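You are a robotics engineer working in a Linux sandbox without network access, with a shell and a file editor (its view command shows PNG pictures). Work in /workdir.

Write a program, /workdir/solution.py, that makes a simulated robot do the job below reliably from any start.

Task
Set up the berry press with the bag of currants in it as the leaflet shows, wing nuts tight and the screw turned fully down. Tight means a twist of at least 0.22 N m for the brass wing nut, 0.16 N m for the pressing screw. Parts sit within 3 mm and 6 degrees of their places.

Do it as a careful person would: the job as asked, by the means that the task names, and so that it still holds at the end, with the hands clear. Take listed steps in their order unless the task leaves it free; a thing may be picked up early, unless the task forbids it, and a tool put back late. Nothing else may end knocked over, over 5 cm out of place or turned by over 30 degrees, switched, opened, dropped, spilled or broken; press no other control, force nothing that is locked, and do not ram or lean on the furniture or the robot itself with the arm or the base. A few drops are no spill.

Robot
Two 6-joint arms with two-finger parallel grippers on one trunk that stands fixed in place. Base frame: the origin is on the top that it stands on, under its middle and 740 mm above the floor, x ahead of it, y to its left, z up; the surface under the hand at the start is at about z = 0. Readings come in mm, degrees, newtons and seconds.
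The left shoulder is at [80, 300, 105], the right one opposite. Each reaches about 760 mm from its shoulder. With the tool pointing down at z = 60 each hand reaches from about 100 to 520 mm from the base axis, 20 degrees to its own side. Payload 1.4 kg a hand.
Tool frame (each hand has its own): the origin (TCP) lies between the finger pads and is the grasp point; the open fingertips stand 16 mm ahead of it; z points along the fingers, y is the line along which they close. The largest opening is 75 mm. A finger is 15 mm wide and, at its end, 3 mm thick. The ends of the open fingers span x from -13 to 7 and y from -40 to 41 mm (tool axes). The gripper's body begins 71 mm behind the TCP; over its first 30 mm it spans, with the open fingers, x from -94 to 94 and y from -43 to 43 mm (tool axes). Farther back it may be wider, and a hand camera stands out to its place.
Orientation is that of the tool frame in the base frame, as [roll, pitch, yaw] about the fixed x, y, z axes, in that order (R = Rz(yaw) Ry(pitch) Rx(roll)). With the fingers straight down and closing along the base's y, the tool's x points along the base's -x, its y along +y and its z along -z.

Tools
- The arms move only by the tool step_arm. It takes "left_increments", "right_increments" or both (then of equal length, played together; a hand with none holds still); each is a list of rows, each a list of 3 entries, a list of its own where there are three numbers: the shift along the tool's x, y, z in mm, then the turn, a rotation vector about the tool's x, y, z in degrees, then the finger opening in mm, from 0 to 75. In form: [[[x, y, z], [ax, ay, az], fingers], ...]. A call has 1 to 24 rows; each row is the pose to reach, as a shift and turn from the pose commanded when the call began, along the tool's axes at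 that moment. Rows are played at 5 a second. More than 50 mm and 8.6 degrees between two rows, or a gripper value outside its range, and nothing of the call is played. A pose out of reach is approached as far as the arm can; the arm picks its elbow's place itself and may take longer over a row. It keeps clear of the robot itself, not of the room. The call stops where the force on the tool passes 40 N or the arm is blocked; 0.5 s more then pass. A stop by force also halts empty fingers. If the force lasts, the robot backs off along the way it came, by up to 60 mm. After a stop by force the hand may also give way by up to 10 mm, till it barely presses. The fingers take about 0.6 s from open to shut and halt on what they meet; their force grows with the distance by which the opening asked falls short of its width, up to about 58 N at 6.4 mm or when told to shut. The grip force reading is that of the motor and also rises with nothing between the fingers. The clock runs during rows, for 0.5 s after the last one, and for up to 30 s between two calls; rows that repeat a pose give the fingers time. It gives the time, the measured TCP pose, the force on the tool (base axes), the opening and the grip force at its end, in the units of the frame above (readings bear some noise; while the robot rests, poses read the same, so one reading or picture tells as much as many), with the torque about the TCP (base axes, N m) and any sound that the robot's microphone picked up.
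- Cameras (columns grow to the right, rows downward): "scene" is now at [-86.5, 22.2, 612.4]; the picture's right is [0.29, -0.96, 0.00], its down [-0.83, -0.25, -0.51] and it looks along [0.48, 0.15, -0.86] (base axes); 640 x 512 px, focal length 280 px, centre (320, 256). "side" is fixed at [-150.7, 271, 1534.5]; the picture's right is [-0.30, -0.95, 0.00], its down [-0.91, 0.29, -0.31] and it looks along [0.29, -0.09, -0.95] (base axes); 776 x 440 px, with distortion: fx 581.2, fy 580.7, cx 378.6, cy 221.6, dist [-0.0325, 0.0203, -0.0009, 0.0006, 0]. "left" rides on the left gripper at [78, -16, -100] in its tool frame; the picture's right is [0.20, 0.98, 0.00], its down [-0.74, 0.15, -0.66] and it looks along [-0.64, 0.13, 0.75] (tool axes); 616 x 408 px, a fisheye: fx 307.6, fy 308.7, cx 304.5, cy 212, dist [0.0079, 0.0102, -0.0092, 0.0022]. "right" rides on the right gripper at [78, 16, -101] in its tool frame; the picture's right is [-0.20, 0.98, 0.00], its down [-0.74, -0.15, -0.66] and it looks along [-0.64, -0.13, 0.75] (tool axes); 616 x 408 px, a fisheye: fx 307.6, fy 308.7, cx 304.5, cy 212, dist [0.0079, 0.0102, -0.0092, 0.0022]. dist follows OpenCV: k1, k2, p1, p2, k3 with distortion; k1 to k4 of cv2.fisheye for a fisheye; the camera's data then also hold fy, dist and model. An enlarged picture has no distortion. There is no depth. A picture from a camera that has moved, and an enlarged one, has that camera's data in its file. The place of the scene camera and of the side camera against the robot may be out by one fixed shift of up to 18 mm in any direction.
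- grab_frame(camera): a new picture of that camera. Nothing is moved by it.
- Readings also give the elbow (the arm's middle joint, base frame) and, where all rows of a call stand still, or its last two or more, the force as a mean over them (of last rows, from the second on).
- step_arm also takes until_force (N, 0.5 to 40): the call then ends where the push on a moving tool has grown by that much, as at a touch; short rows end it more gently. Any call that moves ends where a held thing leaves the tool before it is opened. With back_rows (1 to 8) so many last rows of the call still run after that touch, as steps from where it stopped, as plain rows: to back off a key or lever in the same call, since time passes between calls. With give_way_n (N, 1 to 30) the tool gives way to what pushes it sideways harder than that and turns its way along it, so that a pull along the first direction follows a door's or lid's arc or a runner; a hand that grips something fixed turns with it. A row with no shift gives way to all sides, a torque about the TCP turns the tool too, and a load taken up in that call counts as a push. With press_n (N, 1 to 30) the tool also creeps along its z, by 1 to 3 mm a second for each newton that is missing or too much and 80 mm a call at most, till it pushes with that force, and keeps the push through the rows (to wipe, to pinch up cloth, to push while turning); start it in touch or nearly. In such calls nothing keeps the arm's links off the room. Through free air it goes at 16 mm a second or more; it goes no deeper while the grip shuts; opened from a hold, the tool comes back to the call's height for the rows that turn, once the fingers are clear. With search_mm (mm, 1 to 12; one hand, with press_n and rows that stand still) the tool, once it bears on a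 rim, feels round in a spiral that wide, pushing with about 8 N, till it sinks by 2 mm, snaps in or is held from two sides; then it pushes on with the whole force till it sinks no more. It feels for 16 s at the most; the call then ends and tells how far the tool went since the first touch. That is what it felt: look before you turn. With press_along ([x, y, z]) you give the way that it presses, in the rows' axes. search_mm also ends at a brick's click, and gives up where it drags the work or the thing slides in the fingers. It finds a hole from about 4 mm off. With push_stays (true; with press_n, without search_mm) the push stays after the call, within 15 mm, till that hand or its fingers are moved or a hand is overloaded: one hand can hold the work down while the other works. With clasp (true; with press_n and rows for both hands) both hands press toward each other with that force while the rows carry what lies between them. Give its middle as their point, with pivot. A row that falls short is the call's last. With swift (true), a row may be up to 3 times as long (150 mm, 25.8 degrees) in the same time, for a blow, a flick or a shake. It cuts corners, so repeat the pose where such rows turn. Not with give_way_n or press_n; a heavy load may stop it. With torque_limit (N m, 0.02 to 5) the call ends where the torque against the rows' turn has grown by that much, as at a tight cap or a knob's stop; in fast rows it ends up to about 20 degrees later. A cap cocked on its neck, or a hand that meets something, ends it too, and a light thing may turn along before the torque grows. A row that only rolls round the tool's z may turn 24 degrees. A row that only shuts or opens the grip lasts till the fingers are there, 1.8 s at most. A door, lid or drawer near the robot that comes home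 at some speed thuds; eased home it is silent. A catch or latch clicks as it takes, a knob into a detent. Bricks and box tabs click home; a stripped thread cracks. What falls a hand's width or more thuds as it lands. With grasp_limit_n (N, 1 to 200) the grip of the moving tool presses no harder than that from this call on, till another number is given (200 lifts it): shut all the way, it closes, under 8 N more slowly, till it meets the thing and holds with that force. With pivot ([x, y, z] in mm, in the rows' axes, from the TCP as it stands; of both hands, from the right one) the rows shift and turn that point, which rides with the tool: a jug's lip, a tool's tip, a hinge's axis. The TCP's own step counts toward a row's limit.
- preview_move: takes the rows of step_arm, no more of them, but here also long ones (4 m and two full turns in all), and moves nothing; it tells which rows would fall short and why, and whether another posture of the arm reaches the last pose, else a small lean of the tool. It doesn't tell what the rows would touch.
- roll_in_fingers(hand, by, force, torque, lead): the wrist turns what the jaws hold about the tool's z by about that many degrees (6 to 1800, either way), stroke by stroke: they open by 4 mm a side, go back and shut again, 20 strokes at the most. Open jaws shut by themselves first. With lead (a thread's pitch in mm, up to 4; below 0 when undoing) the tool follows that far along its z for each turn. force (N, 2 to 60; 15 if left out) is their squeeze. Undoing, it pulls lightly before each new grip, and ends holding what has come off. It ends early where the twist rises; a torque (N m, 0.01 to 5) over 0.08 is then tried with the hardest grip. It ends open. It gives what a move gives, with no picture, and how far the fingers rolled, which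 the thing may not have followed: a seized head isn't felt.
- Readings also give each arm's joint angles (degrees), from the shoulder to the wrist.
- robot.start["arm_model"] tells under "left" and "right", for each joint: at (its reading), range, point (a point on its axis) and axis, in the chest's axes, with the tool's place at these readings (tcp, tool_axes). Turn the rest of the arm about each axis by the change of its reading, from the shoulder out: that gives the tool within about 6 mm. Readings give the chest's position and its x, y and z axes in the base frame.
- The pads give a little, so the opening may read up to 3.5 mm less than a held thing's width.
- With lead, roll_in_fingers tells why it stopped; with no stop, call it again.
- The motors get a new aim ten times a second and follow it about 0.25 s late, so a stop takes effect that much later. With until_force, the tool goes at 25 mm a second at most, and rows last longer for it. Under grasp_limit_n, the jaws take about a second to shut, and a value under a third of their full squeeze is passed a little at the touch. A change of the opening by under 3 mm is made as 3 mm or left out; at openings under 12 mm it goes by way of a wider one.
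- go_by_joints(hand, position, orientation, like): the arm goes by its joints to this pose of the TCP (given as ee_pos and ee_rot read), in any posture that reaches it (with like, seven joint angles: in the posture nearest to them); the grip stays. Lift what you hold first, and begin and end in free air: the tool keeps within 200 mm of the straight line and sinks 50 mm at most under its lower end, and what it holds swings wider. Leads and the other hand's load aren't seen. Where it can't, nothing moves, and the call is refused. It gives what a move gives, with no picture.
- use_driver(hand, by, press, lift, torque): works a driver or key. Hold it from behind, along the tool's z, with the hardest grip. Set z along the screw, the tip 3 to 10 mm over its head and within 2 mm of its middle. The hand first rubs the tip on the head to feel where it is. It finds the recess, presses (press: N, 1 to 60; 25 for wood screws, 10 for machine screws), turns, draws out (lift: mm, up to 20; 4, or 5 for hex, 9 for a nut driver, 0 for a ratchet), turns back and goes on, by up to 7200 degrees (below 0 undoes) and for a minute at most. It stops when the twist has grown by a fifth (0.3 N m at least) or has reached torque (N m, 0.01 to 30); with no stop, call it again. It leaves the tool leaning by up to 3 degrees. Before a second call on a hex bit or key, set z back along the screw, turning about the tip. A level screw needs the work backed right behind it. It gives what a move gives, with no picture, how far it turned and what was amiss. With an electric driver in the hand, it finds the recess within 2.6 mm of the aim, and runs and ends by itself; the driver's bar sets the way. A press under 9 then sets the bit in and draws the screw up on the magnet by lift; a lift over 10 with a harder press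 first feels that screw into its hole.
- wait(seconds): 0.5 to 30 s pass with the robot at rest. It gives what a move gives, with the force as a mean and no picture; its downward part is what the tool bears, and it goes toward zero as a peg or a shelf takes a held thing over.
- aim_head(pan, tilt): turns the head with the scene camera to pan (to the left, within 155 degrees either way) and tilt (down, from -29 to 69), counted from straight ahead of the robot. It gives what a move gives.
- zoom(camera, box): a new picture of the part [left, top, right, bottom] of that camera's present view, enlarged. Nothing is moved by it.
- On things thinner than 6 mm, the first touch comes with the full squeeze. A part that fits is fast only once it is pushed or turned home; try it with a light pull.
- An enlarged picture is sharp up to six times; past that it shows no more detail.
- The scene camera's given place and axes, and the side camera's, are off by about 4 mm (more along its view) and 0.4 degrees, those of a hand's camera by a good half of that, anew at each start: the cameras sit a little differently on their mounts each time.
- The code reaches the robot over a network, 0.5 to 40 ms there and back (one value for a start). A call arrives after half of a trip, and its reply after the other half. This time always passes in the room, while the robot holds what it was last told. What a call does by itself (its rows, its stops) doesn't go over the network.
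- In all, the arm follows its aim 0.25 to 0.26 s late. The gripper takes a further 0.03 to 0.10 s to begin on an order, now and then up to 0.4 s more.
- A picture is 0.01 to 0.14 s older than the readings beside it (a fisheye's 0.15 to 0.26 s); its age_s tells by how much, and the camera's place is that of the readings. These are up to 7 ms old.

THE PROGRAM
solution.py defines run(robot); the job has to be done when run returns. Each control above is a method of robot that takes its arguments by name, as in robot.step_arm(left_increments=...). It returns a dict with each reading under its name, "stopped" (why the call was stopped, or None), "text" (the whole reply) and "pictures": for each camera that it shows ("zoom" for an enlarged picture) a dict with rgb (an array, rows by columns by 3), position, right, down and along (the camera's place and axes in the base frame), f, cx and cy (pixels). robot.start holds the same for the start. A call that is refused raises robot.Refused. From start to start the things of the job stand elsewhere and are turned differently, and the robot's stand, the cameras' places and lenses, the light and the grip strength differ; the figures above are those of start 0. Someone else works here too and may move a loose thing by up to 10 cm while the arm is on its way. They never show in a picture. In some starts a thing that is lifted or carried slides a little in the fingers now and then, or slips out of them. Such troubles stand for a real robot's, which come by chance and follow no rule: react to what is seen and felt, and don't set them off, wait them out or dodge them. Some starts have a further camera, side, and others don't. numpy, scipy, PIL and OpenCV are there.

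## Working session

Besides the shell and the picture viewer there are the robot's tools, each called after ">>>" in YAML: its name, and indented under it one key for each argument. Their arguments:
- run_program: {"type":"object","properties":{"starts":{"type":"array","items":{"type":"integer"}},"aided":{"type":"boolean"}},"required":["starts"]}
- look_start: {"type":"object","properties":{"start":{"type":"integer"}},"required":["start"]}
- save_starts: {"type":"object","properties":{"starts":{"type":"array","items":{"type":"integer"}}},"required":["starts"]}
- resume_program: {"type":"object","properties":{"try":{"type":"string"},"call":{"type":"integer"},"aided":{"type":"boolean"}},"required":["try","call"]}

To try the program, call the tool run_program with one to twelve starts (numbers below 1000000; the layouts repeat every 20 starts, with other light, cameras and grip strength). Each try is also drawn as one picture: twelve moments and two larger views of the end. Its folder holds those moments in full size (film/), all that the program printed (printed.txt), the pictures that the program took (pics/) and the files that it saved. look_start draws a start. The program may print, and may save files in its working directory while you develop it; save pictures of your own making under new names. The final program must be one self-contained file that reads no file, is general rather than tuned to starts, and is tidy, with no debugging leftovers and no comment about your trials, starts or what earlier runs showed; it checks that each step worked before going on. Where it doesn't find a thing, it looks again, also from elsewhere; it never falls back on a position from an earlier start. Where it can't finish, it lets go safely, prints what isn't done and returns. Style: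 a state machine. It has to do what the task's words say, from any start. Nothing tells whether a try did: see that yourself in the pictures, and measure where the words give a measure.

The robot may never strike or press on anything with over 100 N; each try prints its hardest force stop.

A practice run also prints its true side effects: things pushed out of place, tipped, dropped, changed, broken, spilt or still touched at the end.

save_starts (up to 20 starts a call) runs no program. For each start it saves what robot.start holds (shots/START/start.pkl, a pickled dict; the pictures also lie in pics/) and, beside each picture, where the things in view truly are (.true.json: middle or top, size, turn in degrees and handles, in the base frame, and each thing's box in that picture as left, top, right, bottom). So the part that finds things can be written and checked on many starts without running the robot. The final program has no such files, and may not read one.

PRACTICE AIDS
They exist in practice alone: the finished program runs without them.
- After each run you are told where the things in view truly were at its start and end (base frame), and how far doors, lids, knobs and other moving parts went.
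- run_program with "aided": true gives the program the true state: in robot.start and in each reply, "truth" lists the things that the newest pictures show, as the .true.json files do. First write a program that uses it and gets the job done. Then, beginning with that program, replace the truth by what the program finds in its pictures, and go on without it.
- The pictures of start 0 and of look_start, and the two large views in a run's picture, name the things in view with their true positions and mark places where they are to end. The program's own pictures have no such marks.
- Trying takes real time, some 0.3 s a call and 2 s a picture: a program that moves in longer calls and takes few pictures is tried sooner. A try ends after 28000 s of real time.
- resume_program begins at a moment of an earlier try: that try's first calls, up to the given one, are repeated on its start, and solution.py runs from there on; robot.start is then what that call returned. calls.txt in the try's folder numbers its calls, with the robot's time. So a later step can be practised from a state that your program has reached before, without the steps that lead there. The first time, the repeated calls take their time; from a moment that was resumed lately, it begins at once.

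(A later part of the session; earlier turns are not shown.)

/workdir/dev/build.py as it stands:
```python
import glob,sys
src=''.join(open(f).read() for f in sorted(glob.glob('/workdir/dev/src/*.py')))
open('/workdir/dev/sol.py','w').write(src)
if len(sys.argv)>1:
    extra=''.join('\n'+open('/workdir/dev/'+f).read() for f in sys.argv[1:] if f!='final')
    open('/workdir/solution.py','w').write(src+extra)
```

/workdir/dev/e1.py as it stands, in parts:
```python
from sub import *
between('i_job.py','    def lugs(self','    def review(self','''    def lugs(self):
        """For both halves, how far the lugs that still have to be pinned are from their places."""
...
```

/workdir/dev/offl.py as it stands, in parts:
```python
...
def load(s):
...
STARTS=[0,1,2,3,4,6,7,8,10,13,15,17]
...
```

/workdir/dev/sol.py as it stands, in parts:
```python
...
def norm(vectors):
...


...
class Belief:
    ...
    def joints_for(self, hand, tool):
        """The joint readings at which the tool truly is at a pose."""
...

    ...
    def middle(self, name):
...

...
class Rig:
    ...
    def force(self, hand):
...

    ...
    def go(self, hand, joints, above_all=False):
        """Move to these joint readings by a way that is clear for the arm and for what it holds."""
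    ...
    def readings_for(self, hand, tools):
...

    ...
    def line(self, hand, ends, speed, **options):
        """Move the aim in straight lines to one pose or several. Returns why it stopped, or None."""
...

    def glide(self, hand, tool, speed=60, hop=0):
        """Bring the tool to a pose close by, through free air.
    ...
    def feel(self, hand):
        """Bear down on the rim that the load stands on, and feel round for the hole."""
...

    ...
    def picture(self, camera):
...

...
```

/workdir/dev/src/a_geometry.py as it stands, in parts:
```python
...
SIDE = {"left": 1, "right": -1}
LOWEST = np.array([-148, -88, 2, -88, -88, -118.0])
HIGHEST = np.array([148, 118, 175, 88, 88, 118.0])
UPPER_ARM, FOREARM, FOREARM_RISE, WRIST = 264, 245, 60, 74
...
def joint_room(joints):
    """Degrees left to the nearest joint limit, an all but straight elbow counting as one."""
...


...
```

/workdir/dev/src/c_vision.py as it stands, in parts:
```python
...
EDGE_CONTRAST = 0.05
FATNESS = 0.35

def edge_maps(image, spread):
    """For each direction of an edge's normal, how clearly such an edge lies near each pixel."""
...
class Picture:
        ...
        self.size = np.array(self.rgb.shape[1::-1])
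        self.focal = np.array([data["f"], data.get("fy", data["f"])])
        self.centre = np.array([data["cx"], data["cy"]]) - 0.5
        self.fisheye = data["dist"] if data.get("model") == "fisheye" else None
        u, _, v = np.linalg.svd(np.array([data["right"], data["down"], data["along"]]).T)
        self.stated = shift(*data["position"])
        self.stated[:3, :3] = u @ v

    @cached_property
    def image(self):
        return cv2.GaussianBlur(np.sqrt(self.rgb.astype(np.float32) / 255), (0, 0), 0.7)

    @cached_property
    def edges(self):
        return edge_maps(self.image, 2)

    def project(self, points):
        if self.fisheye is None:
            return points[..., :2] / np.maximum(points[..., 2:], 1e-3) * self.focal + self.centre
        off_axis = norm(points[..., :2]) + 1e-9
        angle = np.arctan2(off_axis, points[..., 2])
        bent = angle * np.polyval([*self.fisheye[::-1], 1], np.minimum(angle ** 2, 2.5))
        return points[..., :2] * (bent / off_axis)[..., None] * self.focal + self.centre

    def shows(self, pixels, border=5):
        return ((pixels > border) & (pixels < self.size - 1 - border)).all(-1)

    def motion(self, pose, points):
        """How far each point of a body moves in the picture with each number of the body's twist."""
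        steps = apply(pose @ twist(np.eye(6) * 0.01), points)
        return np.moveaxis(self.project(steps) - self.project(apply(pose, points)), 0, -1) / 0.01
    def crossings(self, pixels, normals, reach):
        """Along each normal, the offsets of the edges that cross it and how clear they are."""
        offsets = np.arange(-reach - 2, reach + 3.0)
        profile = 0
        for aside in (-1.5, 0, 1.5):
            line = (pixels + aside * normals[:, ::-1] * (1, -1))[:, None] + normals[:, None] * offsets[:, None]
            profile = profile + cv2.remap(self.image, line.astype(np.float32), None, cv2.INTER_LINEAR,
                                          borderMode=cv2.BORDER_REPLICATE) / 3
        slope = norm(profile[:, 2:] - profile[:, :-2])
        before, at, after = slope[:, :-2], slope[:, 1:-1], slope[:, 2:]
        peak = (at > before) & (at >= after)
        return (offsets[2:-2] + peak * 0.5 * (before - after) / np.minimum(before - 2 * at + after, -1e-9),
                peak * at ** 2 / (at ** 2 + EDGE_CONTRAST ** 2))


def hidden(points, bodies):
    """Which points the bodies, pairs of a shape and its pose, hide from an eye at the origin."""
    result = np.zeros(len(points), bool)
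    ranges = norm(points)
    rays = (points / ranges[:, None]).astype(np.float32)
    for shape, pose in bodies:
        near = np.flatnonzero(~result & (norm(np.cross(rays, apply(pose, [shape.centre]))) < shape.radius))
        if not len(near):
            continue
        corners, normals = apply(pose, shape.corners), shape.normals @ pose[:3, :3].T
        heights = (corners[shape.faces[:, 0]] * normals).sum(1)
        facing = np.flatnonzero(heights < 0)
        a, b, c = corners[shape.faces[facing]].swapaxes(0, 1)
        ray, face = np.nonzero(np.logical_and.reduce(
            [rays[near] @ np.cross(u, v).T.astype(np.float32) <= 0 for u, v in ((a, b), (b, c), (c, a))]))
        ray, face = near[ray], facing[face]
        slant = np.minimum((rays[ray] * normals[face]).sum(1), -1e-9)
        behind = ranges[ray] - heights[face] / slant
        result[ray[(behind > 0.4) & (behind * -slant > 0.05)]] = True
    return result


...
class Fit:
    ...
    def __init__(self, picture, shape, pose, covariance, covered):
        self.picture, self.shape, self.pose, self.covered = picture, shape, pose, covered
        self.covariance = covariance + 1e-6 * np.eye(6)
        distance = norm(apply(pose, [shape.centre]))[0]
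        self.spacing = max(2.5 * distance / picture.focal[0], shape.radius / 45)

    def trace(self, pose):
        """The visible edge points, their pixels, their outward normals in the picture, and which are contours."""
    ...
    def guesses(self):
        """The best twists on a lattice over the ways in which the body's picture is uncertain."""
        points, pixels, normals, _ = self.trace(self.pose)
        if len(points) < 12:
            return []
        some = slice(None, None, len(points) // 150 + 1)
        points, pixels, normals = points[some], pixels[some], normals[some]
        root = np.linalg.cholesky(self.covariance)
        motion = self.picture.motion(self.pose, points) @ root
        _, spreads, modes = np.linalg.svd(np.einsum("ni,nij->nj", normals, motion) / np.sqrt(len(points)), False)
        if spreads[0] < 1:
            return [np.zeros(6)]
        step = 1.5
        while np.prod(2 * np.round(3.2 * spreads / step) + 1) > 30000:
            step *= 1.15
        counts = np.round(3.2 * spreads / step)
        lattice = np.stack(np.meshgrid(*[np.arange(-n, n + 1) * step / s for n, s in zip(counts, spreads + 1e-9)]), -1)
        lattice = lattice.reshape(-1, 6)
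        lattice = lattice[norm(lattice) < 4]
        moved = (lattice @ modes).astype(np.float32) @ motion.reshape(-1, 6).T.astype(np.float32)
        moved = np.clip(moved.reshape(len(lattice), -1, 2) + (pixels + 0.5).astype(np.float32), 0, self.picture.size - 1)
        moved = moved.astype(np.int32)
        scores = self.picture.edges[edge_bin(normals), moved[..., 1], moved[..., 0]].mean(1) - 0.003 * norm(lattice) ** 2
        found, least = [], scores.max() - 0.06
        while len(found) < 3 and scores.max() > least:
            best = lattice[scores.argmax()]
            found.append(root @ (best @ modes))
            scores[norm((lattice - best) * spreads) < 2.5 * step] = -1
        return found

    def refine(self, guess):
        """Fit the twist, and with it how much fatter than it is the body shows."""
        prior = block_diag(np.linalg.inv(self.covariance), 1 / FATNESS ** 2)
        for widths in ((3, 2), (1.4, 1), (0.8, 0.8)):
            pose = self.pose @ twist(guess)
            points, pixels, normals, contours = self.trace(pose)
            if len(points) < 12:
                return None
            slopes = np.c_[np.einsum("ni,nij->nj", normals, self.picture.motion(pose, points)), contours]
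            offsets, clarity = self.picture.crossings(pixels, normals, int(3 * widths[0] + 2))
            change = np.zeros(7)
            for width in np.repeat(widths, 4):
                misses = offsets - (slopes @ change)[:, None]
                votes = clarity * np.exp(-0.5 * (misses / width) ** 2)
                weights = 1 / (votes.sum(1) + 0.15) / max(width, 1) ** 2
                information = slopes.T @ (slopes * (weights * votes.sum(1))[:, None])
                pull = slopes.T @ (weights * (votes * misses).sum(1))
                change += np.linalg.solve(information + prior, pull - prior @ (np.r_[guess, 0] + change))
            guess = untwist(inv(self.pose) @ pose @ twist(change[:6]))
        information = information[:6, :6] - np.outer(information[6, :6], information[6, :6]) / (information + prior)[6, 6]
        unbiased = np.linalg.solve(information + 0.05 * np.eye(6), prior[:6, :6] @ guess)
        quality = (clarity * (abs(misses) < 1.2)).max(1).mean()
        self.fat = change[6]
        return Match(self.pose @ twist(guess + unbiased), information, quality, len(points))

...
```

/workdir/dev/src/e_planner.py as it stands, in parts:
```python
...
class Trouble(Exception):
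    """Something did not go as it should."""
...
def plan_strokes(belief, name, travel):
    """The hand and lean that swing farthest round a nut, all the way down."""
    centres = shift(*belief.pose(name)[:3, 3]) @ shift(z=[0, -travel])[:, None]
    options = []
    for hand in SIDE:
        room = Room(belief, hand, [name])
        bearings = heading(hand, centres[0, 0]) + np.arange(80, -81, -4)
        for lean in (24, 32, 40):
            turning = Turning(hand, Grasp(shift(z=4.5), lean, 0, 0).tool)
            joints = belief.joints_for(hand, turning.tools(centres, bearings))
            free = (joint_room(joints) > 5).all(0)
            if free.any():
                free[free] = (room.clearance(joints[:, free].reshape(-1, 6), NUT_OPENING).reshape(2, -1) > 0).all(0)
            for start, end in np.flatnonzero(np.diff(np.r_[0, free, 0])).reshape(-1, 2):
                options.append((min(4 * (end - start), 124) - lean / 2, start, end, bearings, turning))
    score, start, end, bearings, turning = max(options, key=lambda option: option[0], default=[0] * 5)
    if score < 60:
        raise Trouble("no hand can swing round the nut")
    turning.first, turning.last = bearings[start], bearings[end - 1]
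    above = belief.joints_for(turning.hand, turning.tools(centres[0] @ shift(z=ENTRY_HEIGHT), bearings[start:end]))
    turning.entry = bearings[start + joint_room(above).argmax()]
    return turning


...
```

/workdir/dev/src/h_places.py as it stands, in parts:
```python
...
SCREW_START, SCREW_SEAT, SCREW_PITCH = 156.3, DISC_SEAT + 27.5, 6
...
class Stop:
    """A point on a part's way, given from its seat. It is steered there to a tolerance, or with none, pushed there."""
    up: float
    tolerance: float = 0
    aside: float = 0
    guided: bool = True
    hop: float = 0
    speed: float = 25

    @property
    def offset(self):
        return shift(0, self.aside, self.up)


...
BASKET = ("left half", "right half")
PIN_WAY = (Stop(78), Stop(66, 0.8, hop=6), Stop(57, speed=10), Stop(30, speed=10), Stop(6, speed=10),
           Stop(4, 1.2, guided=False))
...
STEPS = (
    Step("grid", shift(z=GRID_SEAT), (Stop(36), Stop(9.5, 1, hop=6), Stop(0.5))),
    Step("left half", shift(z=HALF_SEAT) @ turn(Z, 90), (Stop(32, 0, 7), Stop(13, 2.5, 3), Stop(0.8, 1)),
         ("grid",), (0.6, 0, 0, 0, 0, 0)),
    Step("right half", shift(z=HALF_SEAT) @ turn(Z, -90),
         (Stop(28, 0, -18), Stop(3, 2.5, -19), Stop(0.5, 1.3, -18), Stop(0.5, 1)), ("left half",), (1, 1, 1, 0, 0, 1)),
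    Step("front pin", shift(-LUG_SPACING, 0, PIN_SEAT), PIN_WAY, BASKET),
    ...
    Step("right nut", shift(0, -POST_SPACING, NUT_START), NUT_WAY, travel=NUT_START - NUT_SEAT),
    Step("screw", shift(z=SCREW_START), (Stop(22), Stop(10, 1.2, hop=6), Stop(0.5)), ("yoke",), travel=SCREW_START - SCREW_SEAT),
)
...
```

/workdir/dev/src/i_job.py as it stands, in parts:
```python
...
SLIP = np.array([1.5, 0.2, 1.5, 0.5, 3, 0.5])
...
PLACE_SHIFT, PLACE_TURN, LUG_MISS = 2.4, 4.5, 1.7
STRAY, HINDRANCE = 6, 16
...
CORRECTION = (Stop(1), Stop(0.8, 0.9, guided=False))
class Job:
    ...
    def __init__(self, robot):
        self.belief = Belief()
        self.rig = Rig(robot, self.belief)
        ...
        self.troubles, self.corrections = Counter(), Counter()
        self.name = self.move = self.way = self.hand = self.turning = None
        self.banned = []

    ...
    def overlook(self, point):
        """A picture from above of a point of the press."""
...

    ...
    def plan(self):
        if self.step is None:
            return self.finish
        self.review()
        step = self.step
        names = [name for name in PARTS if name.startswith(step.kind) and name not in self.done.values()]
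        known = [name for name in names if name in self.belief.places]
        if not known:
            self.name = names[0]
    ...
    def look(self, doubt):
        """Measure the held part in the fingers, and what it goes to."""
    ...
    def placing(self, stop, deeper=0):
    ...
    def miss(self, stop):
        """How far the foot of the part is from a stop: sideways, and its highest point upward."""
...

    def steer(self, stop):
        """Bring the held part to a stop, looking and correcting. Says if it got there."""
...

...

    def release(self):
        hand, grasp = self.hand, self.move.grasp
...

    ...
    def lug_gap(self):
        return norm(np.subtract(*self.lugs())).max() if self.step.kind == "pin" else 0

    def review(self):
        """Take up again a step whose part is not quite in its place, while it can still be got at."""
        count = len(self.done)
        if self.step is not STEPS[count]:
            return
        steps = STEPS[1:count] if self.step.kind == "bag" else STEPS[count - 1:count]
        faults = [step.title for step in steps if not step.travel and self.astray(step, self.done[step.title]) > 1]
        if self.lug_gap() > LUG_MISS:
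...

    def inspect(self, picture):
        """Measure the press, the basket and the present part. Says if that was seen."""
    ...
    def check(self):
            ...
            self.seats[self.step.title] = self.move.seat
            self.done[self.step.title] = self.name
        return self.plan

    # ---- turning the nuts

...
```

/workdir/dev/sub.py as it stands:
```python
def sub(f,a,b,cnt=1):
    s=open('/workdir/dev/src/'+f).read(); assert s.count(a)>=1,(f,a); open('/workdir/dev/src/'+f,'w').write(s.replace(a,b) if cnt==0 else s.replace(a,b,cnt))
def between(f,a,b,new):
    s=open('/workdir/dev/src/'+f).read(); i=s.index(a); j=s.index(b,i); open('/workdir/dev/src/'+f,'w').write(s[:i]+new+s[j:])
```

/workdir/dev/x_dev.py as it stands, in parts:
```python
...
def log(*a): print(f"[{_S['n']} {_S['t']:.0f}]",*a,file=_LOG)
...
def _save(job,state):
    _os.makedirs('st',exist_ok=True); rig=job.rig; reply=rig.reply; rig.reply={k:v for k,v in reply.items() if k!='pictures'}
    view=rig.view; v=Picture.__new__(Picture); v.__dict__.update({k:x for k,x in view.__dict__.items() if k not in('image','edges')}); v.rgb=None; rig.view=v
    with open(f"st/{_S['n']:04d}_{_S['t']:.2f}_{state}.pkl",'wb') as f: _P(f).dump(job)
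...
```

```bash
cd /workdir/dev && export OMP_NUM_THREADS=1 && cp sol.py sol_old.py && python3 - <<'E'
from sub import *
f='c_vision.py'
between(f,'''    @cached_property
    def image(self):''','    def project','''    @cached_property
    def image(self):
        """The picture on a scale on which equal contrasts are about equally clear."""
        return cv2.GaussianBlur(np.sqrt(self.rgb.astype(np.float32) / 255), (0, 0), 0.7)

    @cached_property
    def light(self):
        """The picture on the scale of light, on which blur leaves edges where they are."""
        return cv2.GaussianBlur(np.square(self.rgb.astype(np.float32) / 255), (0, 0), 0.7)

    @cached_property
    def edges(self):
        return edge_maps(self.image, 2)

''')
between(f,'''            profile = profile + cv2.remap''','def hidden','''            profile = profile + cv2.remap(self.light, line.astype(np.float32), None, cv2.INTER_LINEAR,
                                          borderMode=cv2.BORDER_REPLICATE) / 3
        slope = norm(profile[:, 2:] - profile[:, :-2])
        before, at, after = slope[:, :-2], slope[:, 1:-1], slope[:, 2:]
        peak = (at > before) & (at >= after)
        profile = np.sqrt(np.sqrt(profile))
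        contrast = norm(profile[:, 3:-1] - profile[:, 1:-3])
        return (offsets[2:-2] + peak * 0.5 * (before - after) / np.minimum(before - 2 * at + after, -1e-9),
                peak * contrast ** 2 / (contrast ** 2 + EDGE_CONTRAST ** 2))


''')
sub(f,'FATNESS = 0.35','FATNESS = 0.2')
sub(f,'''        quality = (clarity * (abs(misses) < 1.2)).max(1).mean()
        self.fat = change[6]
''','''        quality = (clarity * (abs(misses) < 1.2)).max(1).sum() / max(len(points), 0.7 * len(self.expected[0]))
''')
sub(f,'''        self.spacing = max(2.5 * distance / picture.focal[0], shape.radius / 45)
''','''        self.spacing = max(2.5 * distance / picture.focal[0], shape.radius / 45)
        self.expected = self.trace(pose)
''')
sub(f,'points, pixels, normals, _ = self.trace(self.pose)','points, pixels, normals, _ = self.expected')
E
sed -i "s/if k not in('image','edges')/if k not in('image','edges','light')/" x_dev.py
python3 build.py x_dev.py; cat > t22.py <<'E'
# identification on scene pictures: new against old
import sys,importlib,numpy as np,pickle,glob,json
from offl import truth,STARTS
import sol,sol_old
for S in (sol_old,sol):
  import collections; Q=collections.defaultdict(list); miss=[]; bad=[]
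  for s in STARTS[:int(sys.argv[1])]:
    L=pickle.load(open(f'/workdir/runs/006_start{s}/log.pkl','rb'))[:-1]
    if s==0 and S is sol_old: print([t for t,_,_ in L])
    break
E
python3 t22.py 1; cat t17.py | head -20
```

```text
['full', ('tile', 190, -600), ('tile', 490, -600), ('tile', 190, -300), ('tile', 490, -300), ('foot', -300), ('tile', 190, 0), ('tile', 490, 0), ('tile', 190, 300), ('tile', 490, 300), ('foot', 300), ('tile', 190, 600), ('tile', 490, 600), 'far']
from offl import *
import resource
rss=lambda: resource.getrusage(resource.RUSAGE_SELF).ru_maxrss/1024
print('start',rss())
run='027_start25'
j=state(run,4); e=j.eyes; b=j.belief
ps=sorted(glob.glob(f'/workdir/runs/{run}/pics/*zoom.json')); ns=[int(os.path.basename(p)[:3]) for p in ps]; print(ns)
for h in SIDE: b.put('foot '+h,'table',shift(*shoulder(h)[:2,3]),np.zeros(6))
e.measure(picture(run,7),'foot left'); e.measure(picture(run,8),'foot right'); print(rss(),cur())
views=[e.top_view(picture(run,n),(800,y),300,500) for n,y in((11,-300),(14,300))]; print('views',rss(),cur())
for n in('leaflet','basin'): print(e.identify(n,views),rss(),cur())
```

```bash
cd /workdir/dev && export OMP_NUM_THREADS=1 && python3 - <<'E'
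from sub import *
sub('a_geometry.py','''LOWEST = np.array([-148, -88, 2, -88, -88, -118.0])
HIGHEST = np.array([148, 118, 175, 88, 88, 118.0])''','''LOWEST = np.array([-148, -88, 2, -88, -86, -118.0])
HIGHEST = np.array([148, 118, 175, 85, 86, 118.0])''')
sub('e_planner.py','free = (joint_room(joints) > 5).all(0)','free = (joint_room(joints) > 2.5).all(0)')
f='h_places.py'
sub(f,'''    """A point on a part's way, given from its seat. It is steered there to a tolerance, or with none, pushed there."""''',
'''    """A point on a part's way, given from its seat. It is steered there to a tolerance, or with none, pushed there.

    A push ends at so much force, and aims beyond the stop where the part has to bear firmly on its seat.
    """''')
sub(f,'''    speed: float = 25
''','''    speed: float = 25
    force: float = 14
    beyond: float = 0
''')
between(f,'PIN_WAY = ','NUT_WAY','''PIN_WAY = (Stop(80), Stop(66, 0.8, hop=6), *(Stop(up, speed=10, force=8) for up in (57, 47, 32, 21, 11)),
           Stop(4, 1.2, guided=False))
''')
sub(f,'''(Stop(28, 0, -18), Stop(3, 2.5, -19), Stop(0.5, 1.3, -18), Stop(0.5, 1)), ("left half",), (1, 1, 1, 0, 0, 1)),''',
'''(Stop(74, 0, -14), Stop(62, 2, -19.5), Stop(30, 2.5, -19.5), Stop(3, 2.5, -19), Stop(0.5, 1.3, -18), Stop(0.5, 1)),
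         ("left half",), (1, 1, 1, 0, 0, 1)),''')
sub(f,'''(Stop(22), Stop(10, 1.2, hop=6), Stop(0.5)), ("yoke",), travel=SCREW_START - SCREW_SEAT),''','''(Stop(22), Stop(10, 1.2, hop=6), Stop(0, beyond=2.5)), ("yoke",),
         travel=SCREW_START - SCREW_SEAT),''')
f='i_job.py'
between(f,'    def steer(self, stop):','    def release(self):','''    def hindered(self):
        """Whether the held part has run into something, which pushes on the tool or prises the fingers apart."""
        return norm(self.rig.force(self.hand)) > HINDRANCE or self.rig.gap[self.hand] > self.held_gap + 1.5

    def steer(self, stop):
        """Bring the held part to a stop, looking and correcting. Says if it got there."""
        for attempt in range(10):
            self.rig.glide(self.hand, self.placing(stop), 30, stop.hop)
            if not self.look(SLIP / 4):
                return False
            sideways, upward = self.miss(stop)
            if max(sideways, abs(upward) / 2) < stop.tolerance * (1 + 0.08 * attempt):
                return True
            if self.hindered() or attempt and sideways > 1.5 * STRAY:
                break
        return stop is self.way[-1] and sideways < STRAY and upward < 2.5

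    def push(self, stop):
        """Lower the held part to a stop, along whatever guides it. Says if it got there."""
        for deeper in (0, 2.5, 5):
            if self.miss(stop)[1] > min(deeper, 2.5):
                aim = self.rig.readings_for(self.hand, self.placing(stop, stop.beyond + deeper))
                self.rig.line(self.hand, aim, stop.speed, until_force=stop.force)
                self.look(SLIP / 3)
        if self.miss(stop)[1] > 2.5 and self.troubles[self.step.title] % 2:
            self.rig.feel(self.hand)
            self.look(SLIP)
        sideways, upward = self.miss(stop)
        return sideways < STRAY and upward <= 2.5

    def carry(self):
        self.rig.go(self.hand, self.belief.joints_for(self.hand, self.placing(self.way[0])))
        if not self.look(SLIP):
            raise Trouble(f"the {self.kind} is not to be seen in the fingers")
        return self.fit

    def fit(self):
        if self.move.final and self.way is not CORRECTION and self.lug_gap() > 2 * LUG_MISS:
            return self.set_aside
        self.held_gap, trail = self.rig.gap[self.hand], []
        for stop in self.way[1:]:
            trail.append(self.rig.read[self.hand])
            if not (self.steer(stop) if stop.tolerance else self.push(stop)):
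                self.rig.line(self.hand, [self.rig.read[self.hand], *trail[::-1]], 40)
                raise Trouble(f"the {self.kind} does not go into its place")
        return self.release

''')
sub(f,'self.name = self.move = self.way = self.hand = self.turning = None','self.name = self.move = self.way = self.hand = self.turning = self.held_gap = None')
sub(f,'''        if self.step is None:
            return self.finish
        self.review()
        step = self.step
''','''        self.review()
        step = self.step
        if step is None:
            return self.finish
''')
sub(f,'''        if self.step is not STEPS[count]:
            return
        steps = STEPS[1:count] if self.step.kind == "bag" else STEPS[count - 1:count]
''','''        if any(step.title not in self.done for step in STEPS[:count]):
            return
        steps = [step for k, step in enumerate(STEPS[:count])
                 if k == count - 1 or step.kind == "pin" or step.kind == "half" and STEPS[count - 1].title == "back pin"]
''')
sub(f,'''if self.step.kind == "pin" else 0''','''if self.step and self.step.kind == "pin" else 0''')
sub(f,'''        self.done[self.step.title] = self.name
        return self.plan

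    def prepare_nut''','''        if self.kind == "screw":
            self.inspect(self.overlook(self.belief.middle("press")))
        self.done[self.step.title] = self.name
        return self.plan

    def prepare_nut''')
E
python3 build.py x_dev.py; ./cf; ./cf keep=0; python3 t5.py half 0 2 7 11 15 | tail -12; python3 t15.py 0 20 2>&1 | tail -25 | cut -c1-200
```

```text
0 ha:l24(2.5) ha:l24(1.5) 6
2 ha:l16(1.3) ha:l16(4.3)>l24(1.3) 7
7 ha:r24(3.1) ha:r40(2.6) 7
11 ha:l16(1.1) ha:l16(4.7)>l32(1.7) 5
15 ha:r40(2.0) ha:r24(2.6) 7
0 gr:l8w57z7(2.4) ha:l16(1.3) ha:l24(1.5) pi:l40(2.0) pi:l48(3.5) ba:l24(1.0) di:l16(0.7) yo:r40(4.2) nu:l24(2.8)/l120 nu:r32(3.7)/l120 sc:l40w13z43(4.5)/l0 15
1 gr:l16w57z7(2.8) ha:l24(1.3) ha:r24(2.0) pi:r24(1.4) pi:r32(1.8) ba:r24(1.2) di:r16(0.7) yo:r24(2.7) nu:l32(2.0)/l120 nu:r32(3.1)/r120 sc:r-12w13z43(7.0)>l32w13z43(3.4)/r0 17
Traceback (most recent call last):
  File "/workdir/dev/t15.py", line 15, in <module>
    walk(seed,sys.argv[3] if len(sys.argv)>3 else 'all',b)
    ~~~~^^^^^^^^^^^^^^^^^^^^^^^^^^^^^^^^^^^^^^^^^^^^^^^^^^
  File "/workdir/dev/t5.py", line 19, in walk
    try: j.plan()
         ~~~~~~^^
  File "/workdir/dev/sol.py", line 1834, in plan
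    self.name = known[self.troubles[step.title] % len(known)]
                      ^^^^^^^^^^^^^
AttributeError: 'Job' object has no attribute 'troubles'
```

```bash
cd /workdir/dev && cat t5.py t15.py; grep -n "3, np.inf\|room > 3" src/e_planner.py
```

```text
from offl import *
import sys
PR={0:(350,150),1:(300,-100),2:(350,250),3:(350,50),4:(350,200),5:(350,-50),6:(350,150),7:(350,-250),8:(350,250),9:(350,50),10:(350,-50),11:(300,0),12:(350,50),13:(350,-50),14:(350,50),15:(350,-150),16:(350,-50),17:(350,200),18:(350,200),19:(350,-50)}
def world(s):
    b=Belief(); b.joints={h:park_joints(h) for h in SIDE}
    for n,T in truth(s).items(): b.put(n,'table',T,np.zeros(6))
    b.put('press','table',shift(*PR[s]),np.zeros(6))
    for n in ('pin 1','pin 2','screw'):
        if n in b.places and 'holder' in b.places and tilt_of(b.pose(n))<10: b.put(n,'holder',b.relative(n,'holder'),np.zeros(6))
    return b
def job(b):
    j=Job.__new__(Job); j.belief=b; j.done={}; j.seats={}; j.banned=[]; j.take_hand=lambda h:None; return j
def walk(s,only='all',b=None):
    b=b or world(s); j=job(b); t0=time.time(); out=[]
    for step in STEPS:
        k=step.kind; txt=''; n=next(n for n in PARTS if n.startswith(k) and n not in j.done.values())
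        if not any(x.startswith(k) and x not in j.done.values() for x in b.places): out.append(n+' ?'); j.done[step.title]=n; j.seats[step.title]=step.seat; b.put(n,'press',step.seat,np.zeros(6)); continue
        for it in range(4 if only=='all' or k in only else 0):
            try: j.plan()
            except Trouble: txt+='NONE'; break
            m=j.move; n=j.name; h=m.hand
            txt+=f"{h[0]}{m.grasp.lean}"+(f"w{m.grasp.width:.0f}z{m.grasp.frame[2,3]:.0f}" if k in('grid','screw') else '')+f"({m.cost:.1f})"
            if Room(b,h).route(b.joints_for(h,j.grasping(HOVER)),m.grasp.opening) is None: txt+='[NOPICK]'
            b.joints[h]=b.joints_for(h,shift(z=m.lift)@j.grasping())
            r=Room(b,h,[n]).route(b.joints_for(h,j.target(j.way[0])@m.grasp.tool),m.grasp.width,apply(inv(m.grasp.tool),kind_of(n).shape.cloud(7)))
            txt+='[NOWAY]' if r is None else ''
            b.joints[h]=park_joints(h)
            if m.final: break
            b.put(n,'table',m.seat,np.zeros(6)); txt+='>'
        b.put(n,'press',step.seat,np.zeros(6)); j.name=n
        if step.travel and txt:
            try:
                t=(plan_strokes if k=='nut' else plan_stirring)(b,n,step.travel); txt+=f"/{t.hand[0]}{t.first-t.last:.0f}"
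                j.turning=t; j.hand=t.hand
                q=b.joints_for(t.hand,t.tools(shift(*b.pose(n)[:3,3])@shift(z=ENTRY_HEIGHT),t.entry))
                if joint_room(q)<2 or Room(b,t.hand).route(q,54*(k=='nut')) is None: txt+='[NOENTRY]'
            except Trouble: txt+='/NOTURN'
        b.put(n,'press',step.seat@shift(z=-step.travel),np.zeros(6)); j.done[step.title]=n; j.seats[step.title]=step.seat
        if txt: out.append(k[:2]+':'+txt)
    print(s,' '.join(out),round(time.time()-t0),flush=True)
if __name__=='__main__':
  for s in map(int,sys.argv[2:]): walk(s,sys.argv[1])
from t5 import *
# random layouts: same neighbourhoods, random shifts and turns
def cloud(b,n): return apply(b.pose(n),kind_of(n).shape.cloud(4))[:,:2]
for seed in range(int(sys.argv[1]),int(sys.argv[2])):
    r=np.random.default_rng(seed); b=world(seed%20)
    for n in [n for n in THINGS if n in b.places and n!='press' and b.places[n].parent=='table']:
        T=b.pose(n); m=b.middle(n)
        O=cKDTree(np.vstack([cloud(b,o) for o in b.places if o!=n and b.places[o].parent!=n]+[MAST.cloud(8)[:,:2][MAST.cloud(8)[:,2]<60]]+[shoulder(h)[:2,3]+ball(60,HERE)[0][:,:2] for h in SIDE]))
        for _ in range(50):
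            d=r.uniform(-60,60,2); P=shift(*(m[:2]+d))@turn(Z,r.uniform(0,360) if n not in('holder','half 1','half 2') else r.uniform(-30,30))@shift(*-m[:2])@T
            c=apply(P,kind_of(n).shape.cloud(4))[:,:2]; mm=c.mean(0); dd=min(norm(mm-shoulder(h)[:2,3]) for h in SIDE)
            if O.query(c)[0].min()>9 and 170<dd<560 and 60<mm[0]<590: b.put(n,'table',P,np.zeros(6)); break
    pos={n:(b.middle(n)[:2].round(),yaw_of(b.pose(n)).round()) for n in b.places}
    pickle.dump(b,open(f'/tmp/w{seed}.pkl','wb'))
    walk(seed,sys.argv[3] if len(sys.argv)>3 else 'all',b)
168:    return np.where(room > 3, strain + np.maximum(1 - room / 14, 0) ** 2 * 3, np.inf)
```

```bash
cd /workdir/dev && export OMP_NUM_THREADS=1 && python3 - <<'E'
from sub import *
sub('e_planner.py','np.where(room > 3, strain + np.maximum(1 - room / 14, 0) ** 2 * 3, np.inf)','np.where(room > 1, strain + np.maximum(1 - room / 13, 0) ** 2 * 3.5, np.inf)')
E
sed -i 's/j.banned=\[\]; /j.banned=[]; j.troubles=Counter(); j.corrections=Counter(); /' t5.py; python3 build.py x_dev.py; (python3 t5.py all 0 1 2 3 4 5 6 7 8 9 > /tmp/a.txt 2>&1 &) ; python3 t5.py all 10 11 12 13 14 15 16 17 18 19 > /tmp/b.txt 2>&1; sleep 15; cat /tmp/a.txt /tmp/b.txt | cut -c1-230
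```

```text
0 gr:l8w57z7(2.4) ha:l24(2.5) ha:l24(1.4) pi:l40(2.0) pi:l48(3.4) ba:l24(1.0) di:l16(0.7) yo:r48(4.0) nu:l24(2.7)/l120 nu:r32(3.0)/l120 sc:r32w13z43(5.5)/l0 16
1 gr:l16w57z7(2.3) ha:l24(1.3) ha:r24(1.9) pi:r24(1.4) pi:r32(1.7) ba:r24(1.1) di:r16(0.7) yo:r24(2.7) nu:l24(2.3)/l120 nu:l48(3.3)/r120 sc:r-12w13z43(6.9)>l32w13z43(3.3)/r0 18
2 gr:l32w28z7(4.4) ha:l16(1.2) ha:l16(4.3)>l24(1.3) pi:l32(1.4) pi:l24(1.4) ba:l24(1.0) di:l16(0.7) yo:l40(4.1) nu:l24(2.7)/l120 nu:r40(2.7)/l120 sc:r0w13z43(9.5)>l32w13z43(6.1)/l0 16
3 gr:l8w57z7(2.7) ha:l16(1.0) ha:l24(1.7) pi:r32(1.8) pi:l56(4.6) ba:l24(1.2) di:l24(1.0) yo:r32(2.2) nu:l24(1.8)/l120 nu:r32(2.1)/r120 sc:r0w12z77(7.0)>l24w13z43(2.9)/l0 15
4 gr:l32w28z7(3.8) ha:l16(1.0) ha:l16(4.5)>l24(1.3) pi:l40(1.9) pi:l40(2.7) ba:l24(0.9) di:l16(0.7) yo:l48(4.4) nu:l24(2.1)/l120 nu:l24(2.2)/l128 sc:l16w13z43(3.0)/l0 13
5 gr:l16w57z7(2.7) ha:r24(1.2) ha:l8(5.5)>r40(2.5) pi:r24(1.3) pi:r32(2.3) ba:l32(1.3) di:r24(1.0) yo:r32(2.6) nu:r32(3.1)/l120 nu:r24(1.7)/r120 sc:r24w13z43(3.2)/r0 14
6 gr:l8w57z7(2.5) ha:l16(1.4) ha:l0(6.3)>l24(1.4) pi:l24(1.2) pi:l32(1.7) ba:l24(0.9) di:l16(0.7) yo:r40(3.9) nu:l32(3.0)/l120 nu:r40(2.5)/l120 sc:r0w12z77(8.0)>l40w13z43(3.9)/l0 16
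7 gr:r16w57z7(2.7) ha:r24(3.1) ha:r40(2.6) pi:r32(1.4) pi:r24(1.4) ba:l16(3.7)>r24(0.9) di:r16(0.7) yo:r40(4.0) nu:r24(1.9)/r120 nu:r24(2.2)/r120 sc:r32w13z43(6.5)/r0 15
8 gr:l8w57z7(2.4) ha:l16(1.5) ha:l8(6.1)>l24(1.6) pi:l32(1.4) pi:l32(1.6) ba:l24(0.9) di:l16(0.7) yo:l40(3.9) nu:l24(1.9)/l120 nu:l24(2.7)/l120 sc:l40w13z43(8.3)/l0 18
10 gr:l8w28z7(2.9) ha:r24(1.2) ha:l16(5.2)>l40(2.2) pi:r24(1.3) pi:r32(2.2) ba:l32(1.3) di:r24(1.0) yo:r32(2.6) nu:r32(2.1)/l120 nu:r24(2.3)/r120 sc:r32w24z71(6.3)/r0 13
11 gr:l8w57z7(2.6) ha:l16(1.0) ha:l8(4.7)>l32(1.7) pi:r24(1.4) pi:r32(2.4) ba:l24(1.2) di:r24(1.0) yo:r24(2.4) nu:r32(2.4)/l120 nu:r24(2.3)/r120 sc:l40w13z43(4.5)/l0 11
12 gr:l8w57z7(2.3) ha:l24(1.5) ha:r32(2.5) pi:r32(1.7) pi:r40(3.1) ba:l24(1.2) di:l24(1.0) yo:r32(2.6) nu:l24(1.7)/l120 nu:r32(3.0)/r120 sc:r40w13z43(5.1)/l0 12
13 gr:l16w57z7(2.3) ha:r24(1.3) ha:l48(5.3) pi:r24(1.3) pi:r32(2.7) ba:l32(1.3) di:l24(2.0) yo:r32(3.2) nu:r32(1.9)/l120 nu:r24(2.1)/r120 sc:r24w13z43(3.0)/r0 11
14 gr:l8w57z7(2.5) ha:l24(1.8) ha:l24(1.6) pi:r32(1.6) pi:r40(2.8) ba:l24(1.2) di:r24(1.0) yo:r32(2.4) nu:l24(2.9)/l120 nu:r32(3.0)/r120 sc:l24w13z43(2.9)/l0 13
15 gr:l24w28z7(3.1) ha:r40(2.0) ha:r24(2.6) pi:r24(1.2) pi:r32(1.7) ba:r32(1.3) di:r16(0.7) yo:r32(3.0) nu:l32(3.0)/r120 nu:r24(3.0)/r120 sc:r16w12z77(8.1)>r40w13z43(4.0)/r0 16
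16 gr:l16w57z7(2.3) ha:l24(1.3) ha:r40(3.1) pi:r24(1.2) pi:r32(2.2) ba:r32(1.5) di:l24(1.0) yo:r32(2.1) nu:r32(2.4)/l120 nu:r-24(4.7)/r120 sc:r16w13z43(4.3)/r0 12
17 gr:l16w57z7(2.5) ha:l16(1.0) ha:l16(4.6)>l24(1.6) pi:l24(1.4) pi:l32(1.6) ba:l24(0.9) di:l16(0.7) yo:l32(3.3) nu:l24(1.8)/l120 nu:r40(3.3)/l128 sc:r0w12z77(7.0)>l16w13z43(3.0)/l0 15
18 gr:l8w28z7(3.5) ha:l24(4.3) ha:l24(1.3) pi:l32(1.4) pi:l48(3.4) ba:l24(0.9) di:l16(0.7) yo:r48(4.2) nu:l24(1.8)/l120 nu:l24(3.3)/l128 sc:l32w12z77(7.6)>l16w13z43(3.1)/l0 12
19 gr:l16w57z7(2.3) ha:l24(1.6) ha:l32(2.4) pi:r24(1.2) pi:r32(2.2) ba:l32(1.3) di:r24(1.0) yo:r32(3.5) nu:r32(2.0)/l120 nu:r24(2.9)/r120 sc:r24w13z43(3.0)/r0 11
```

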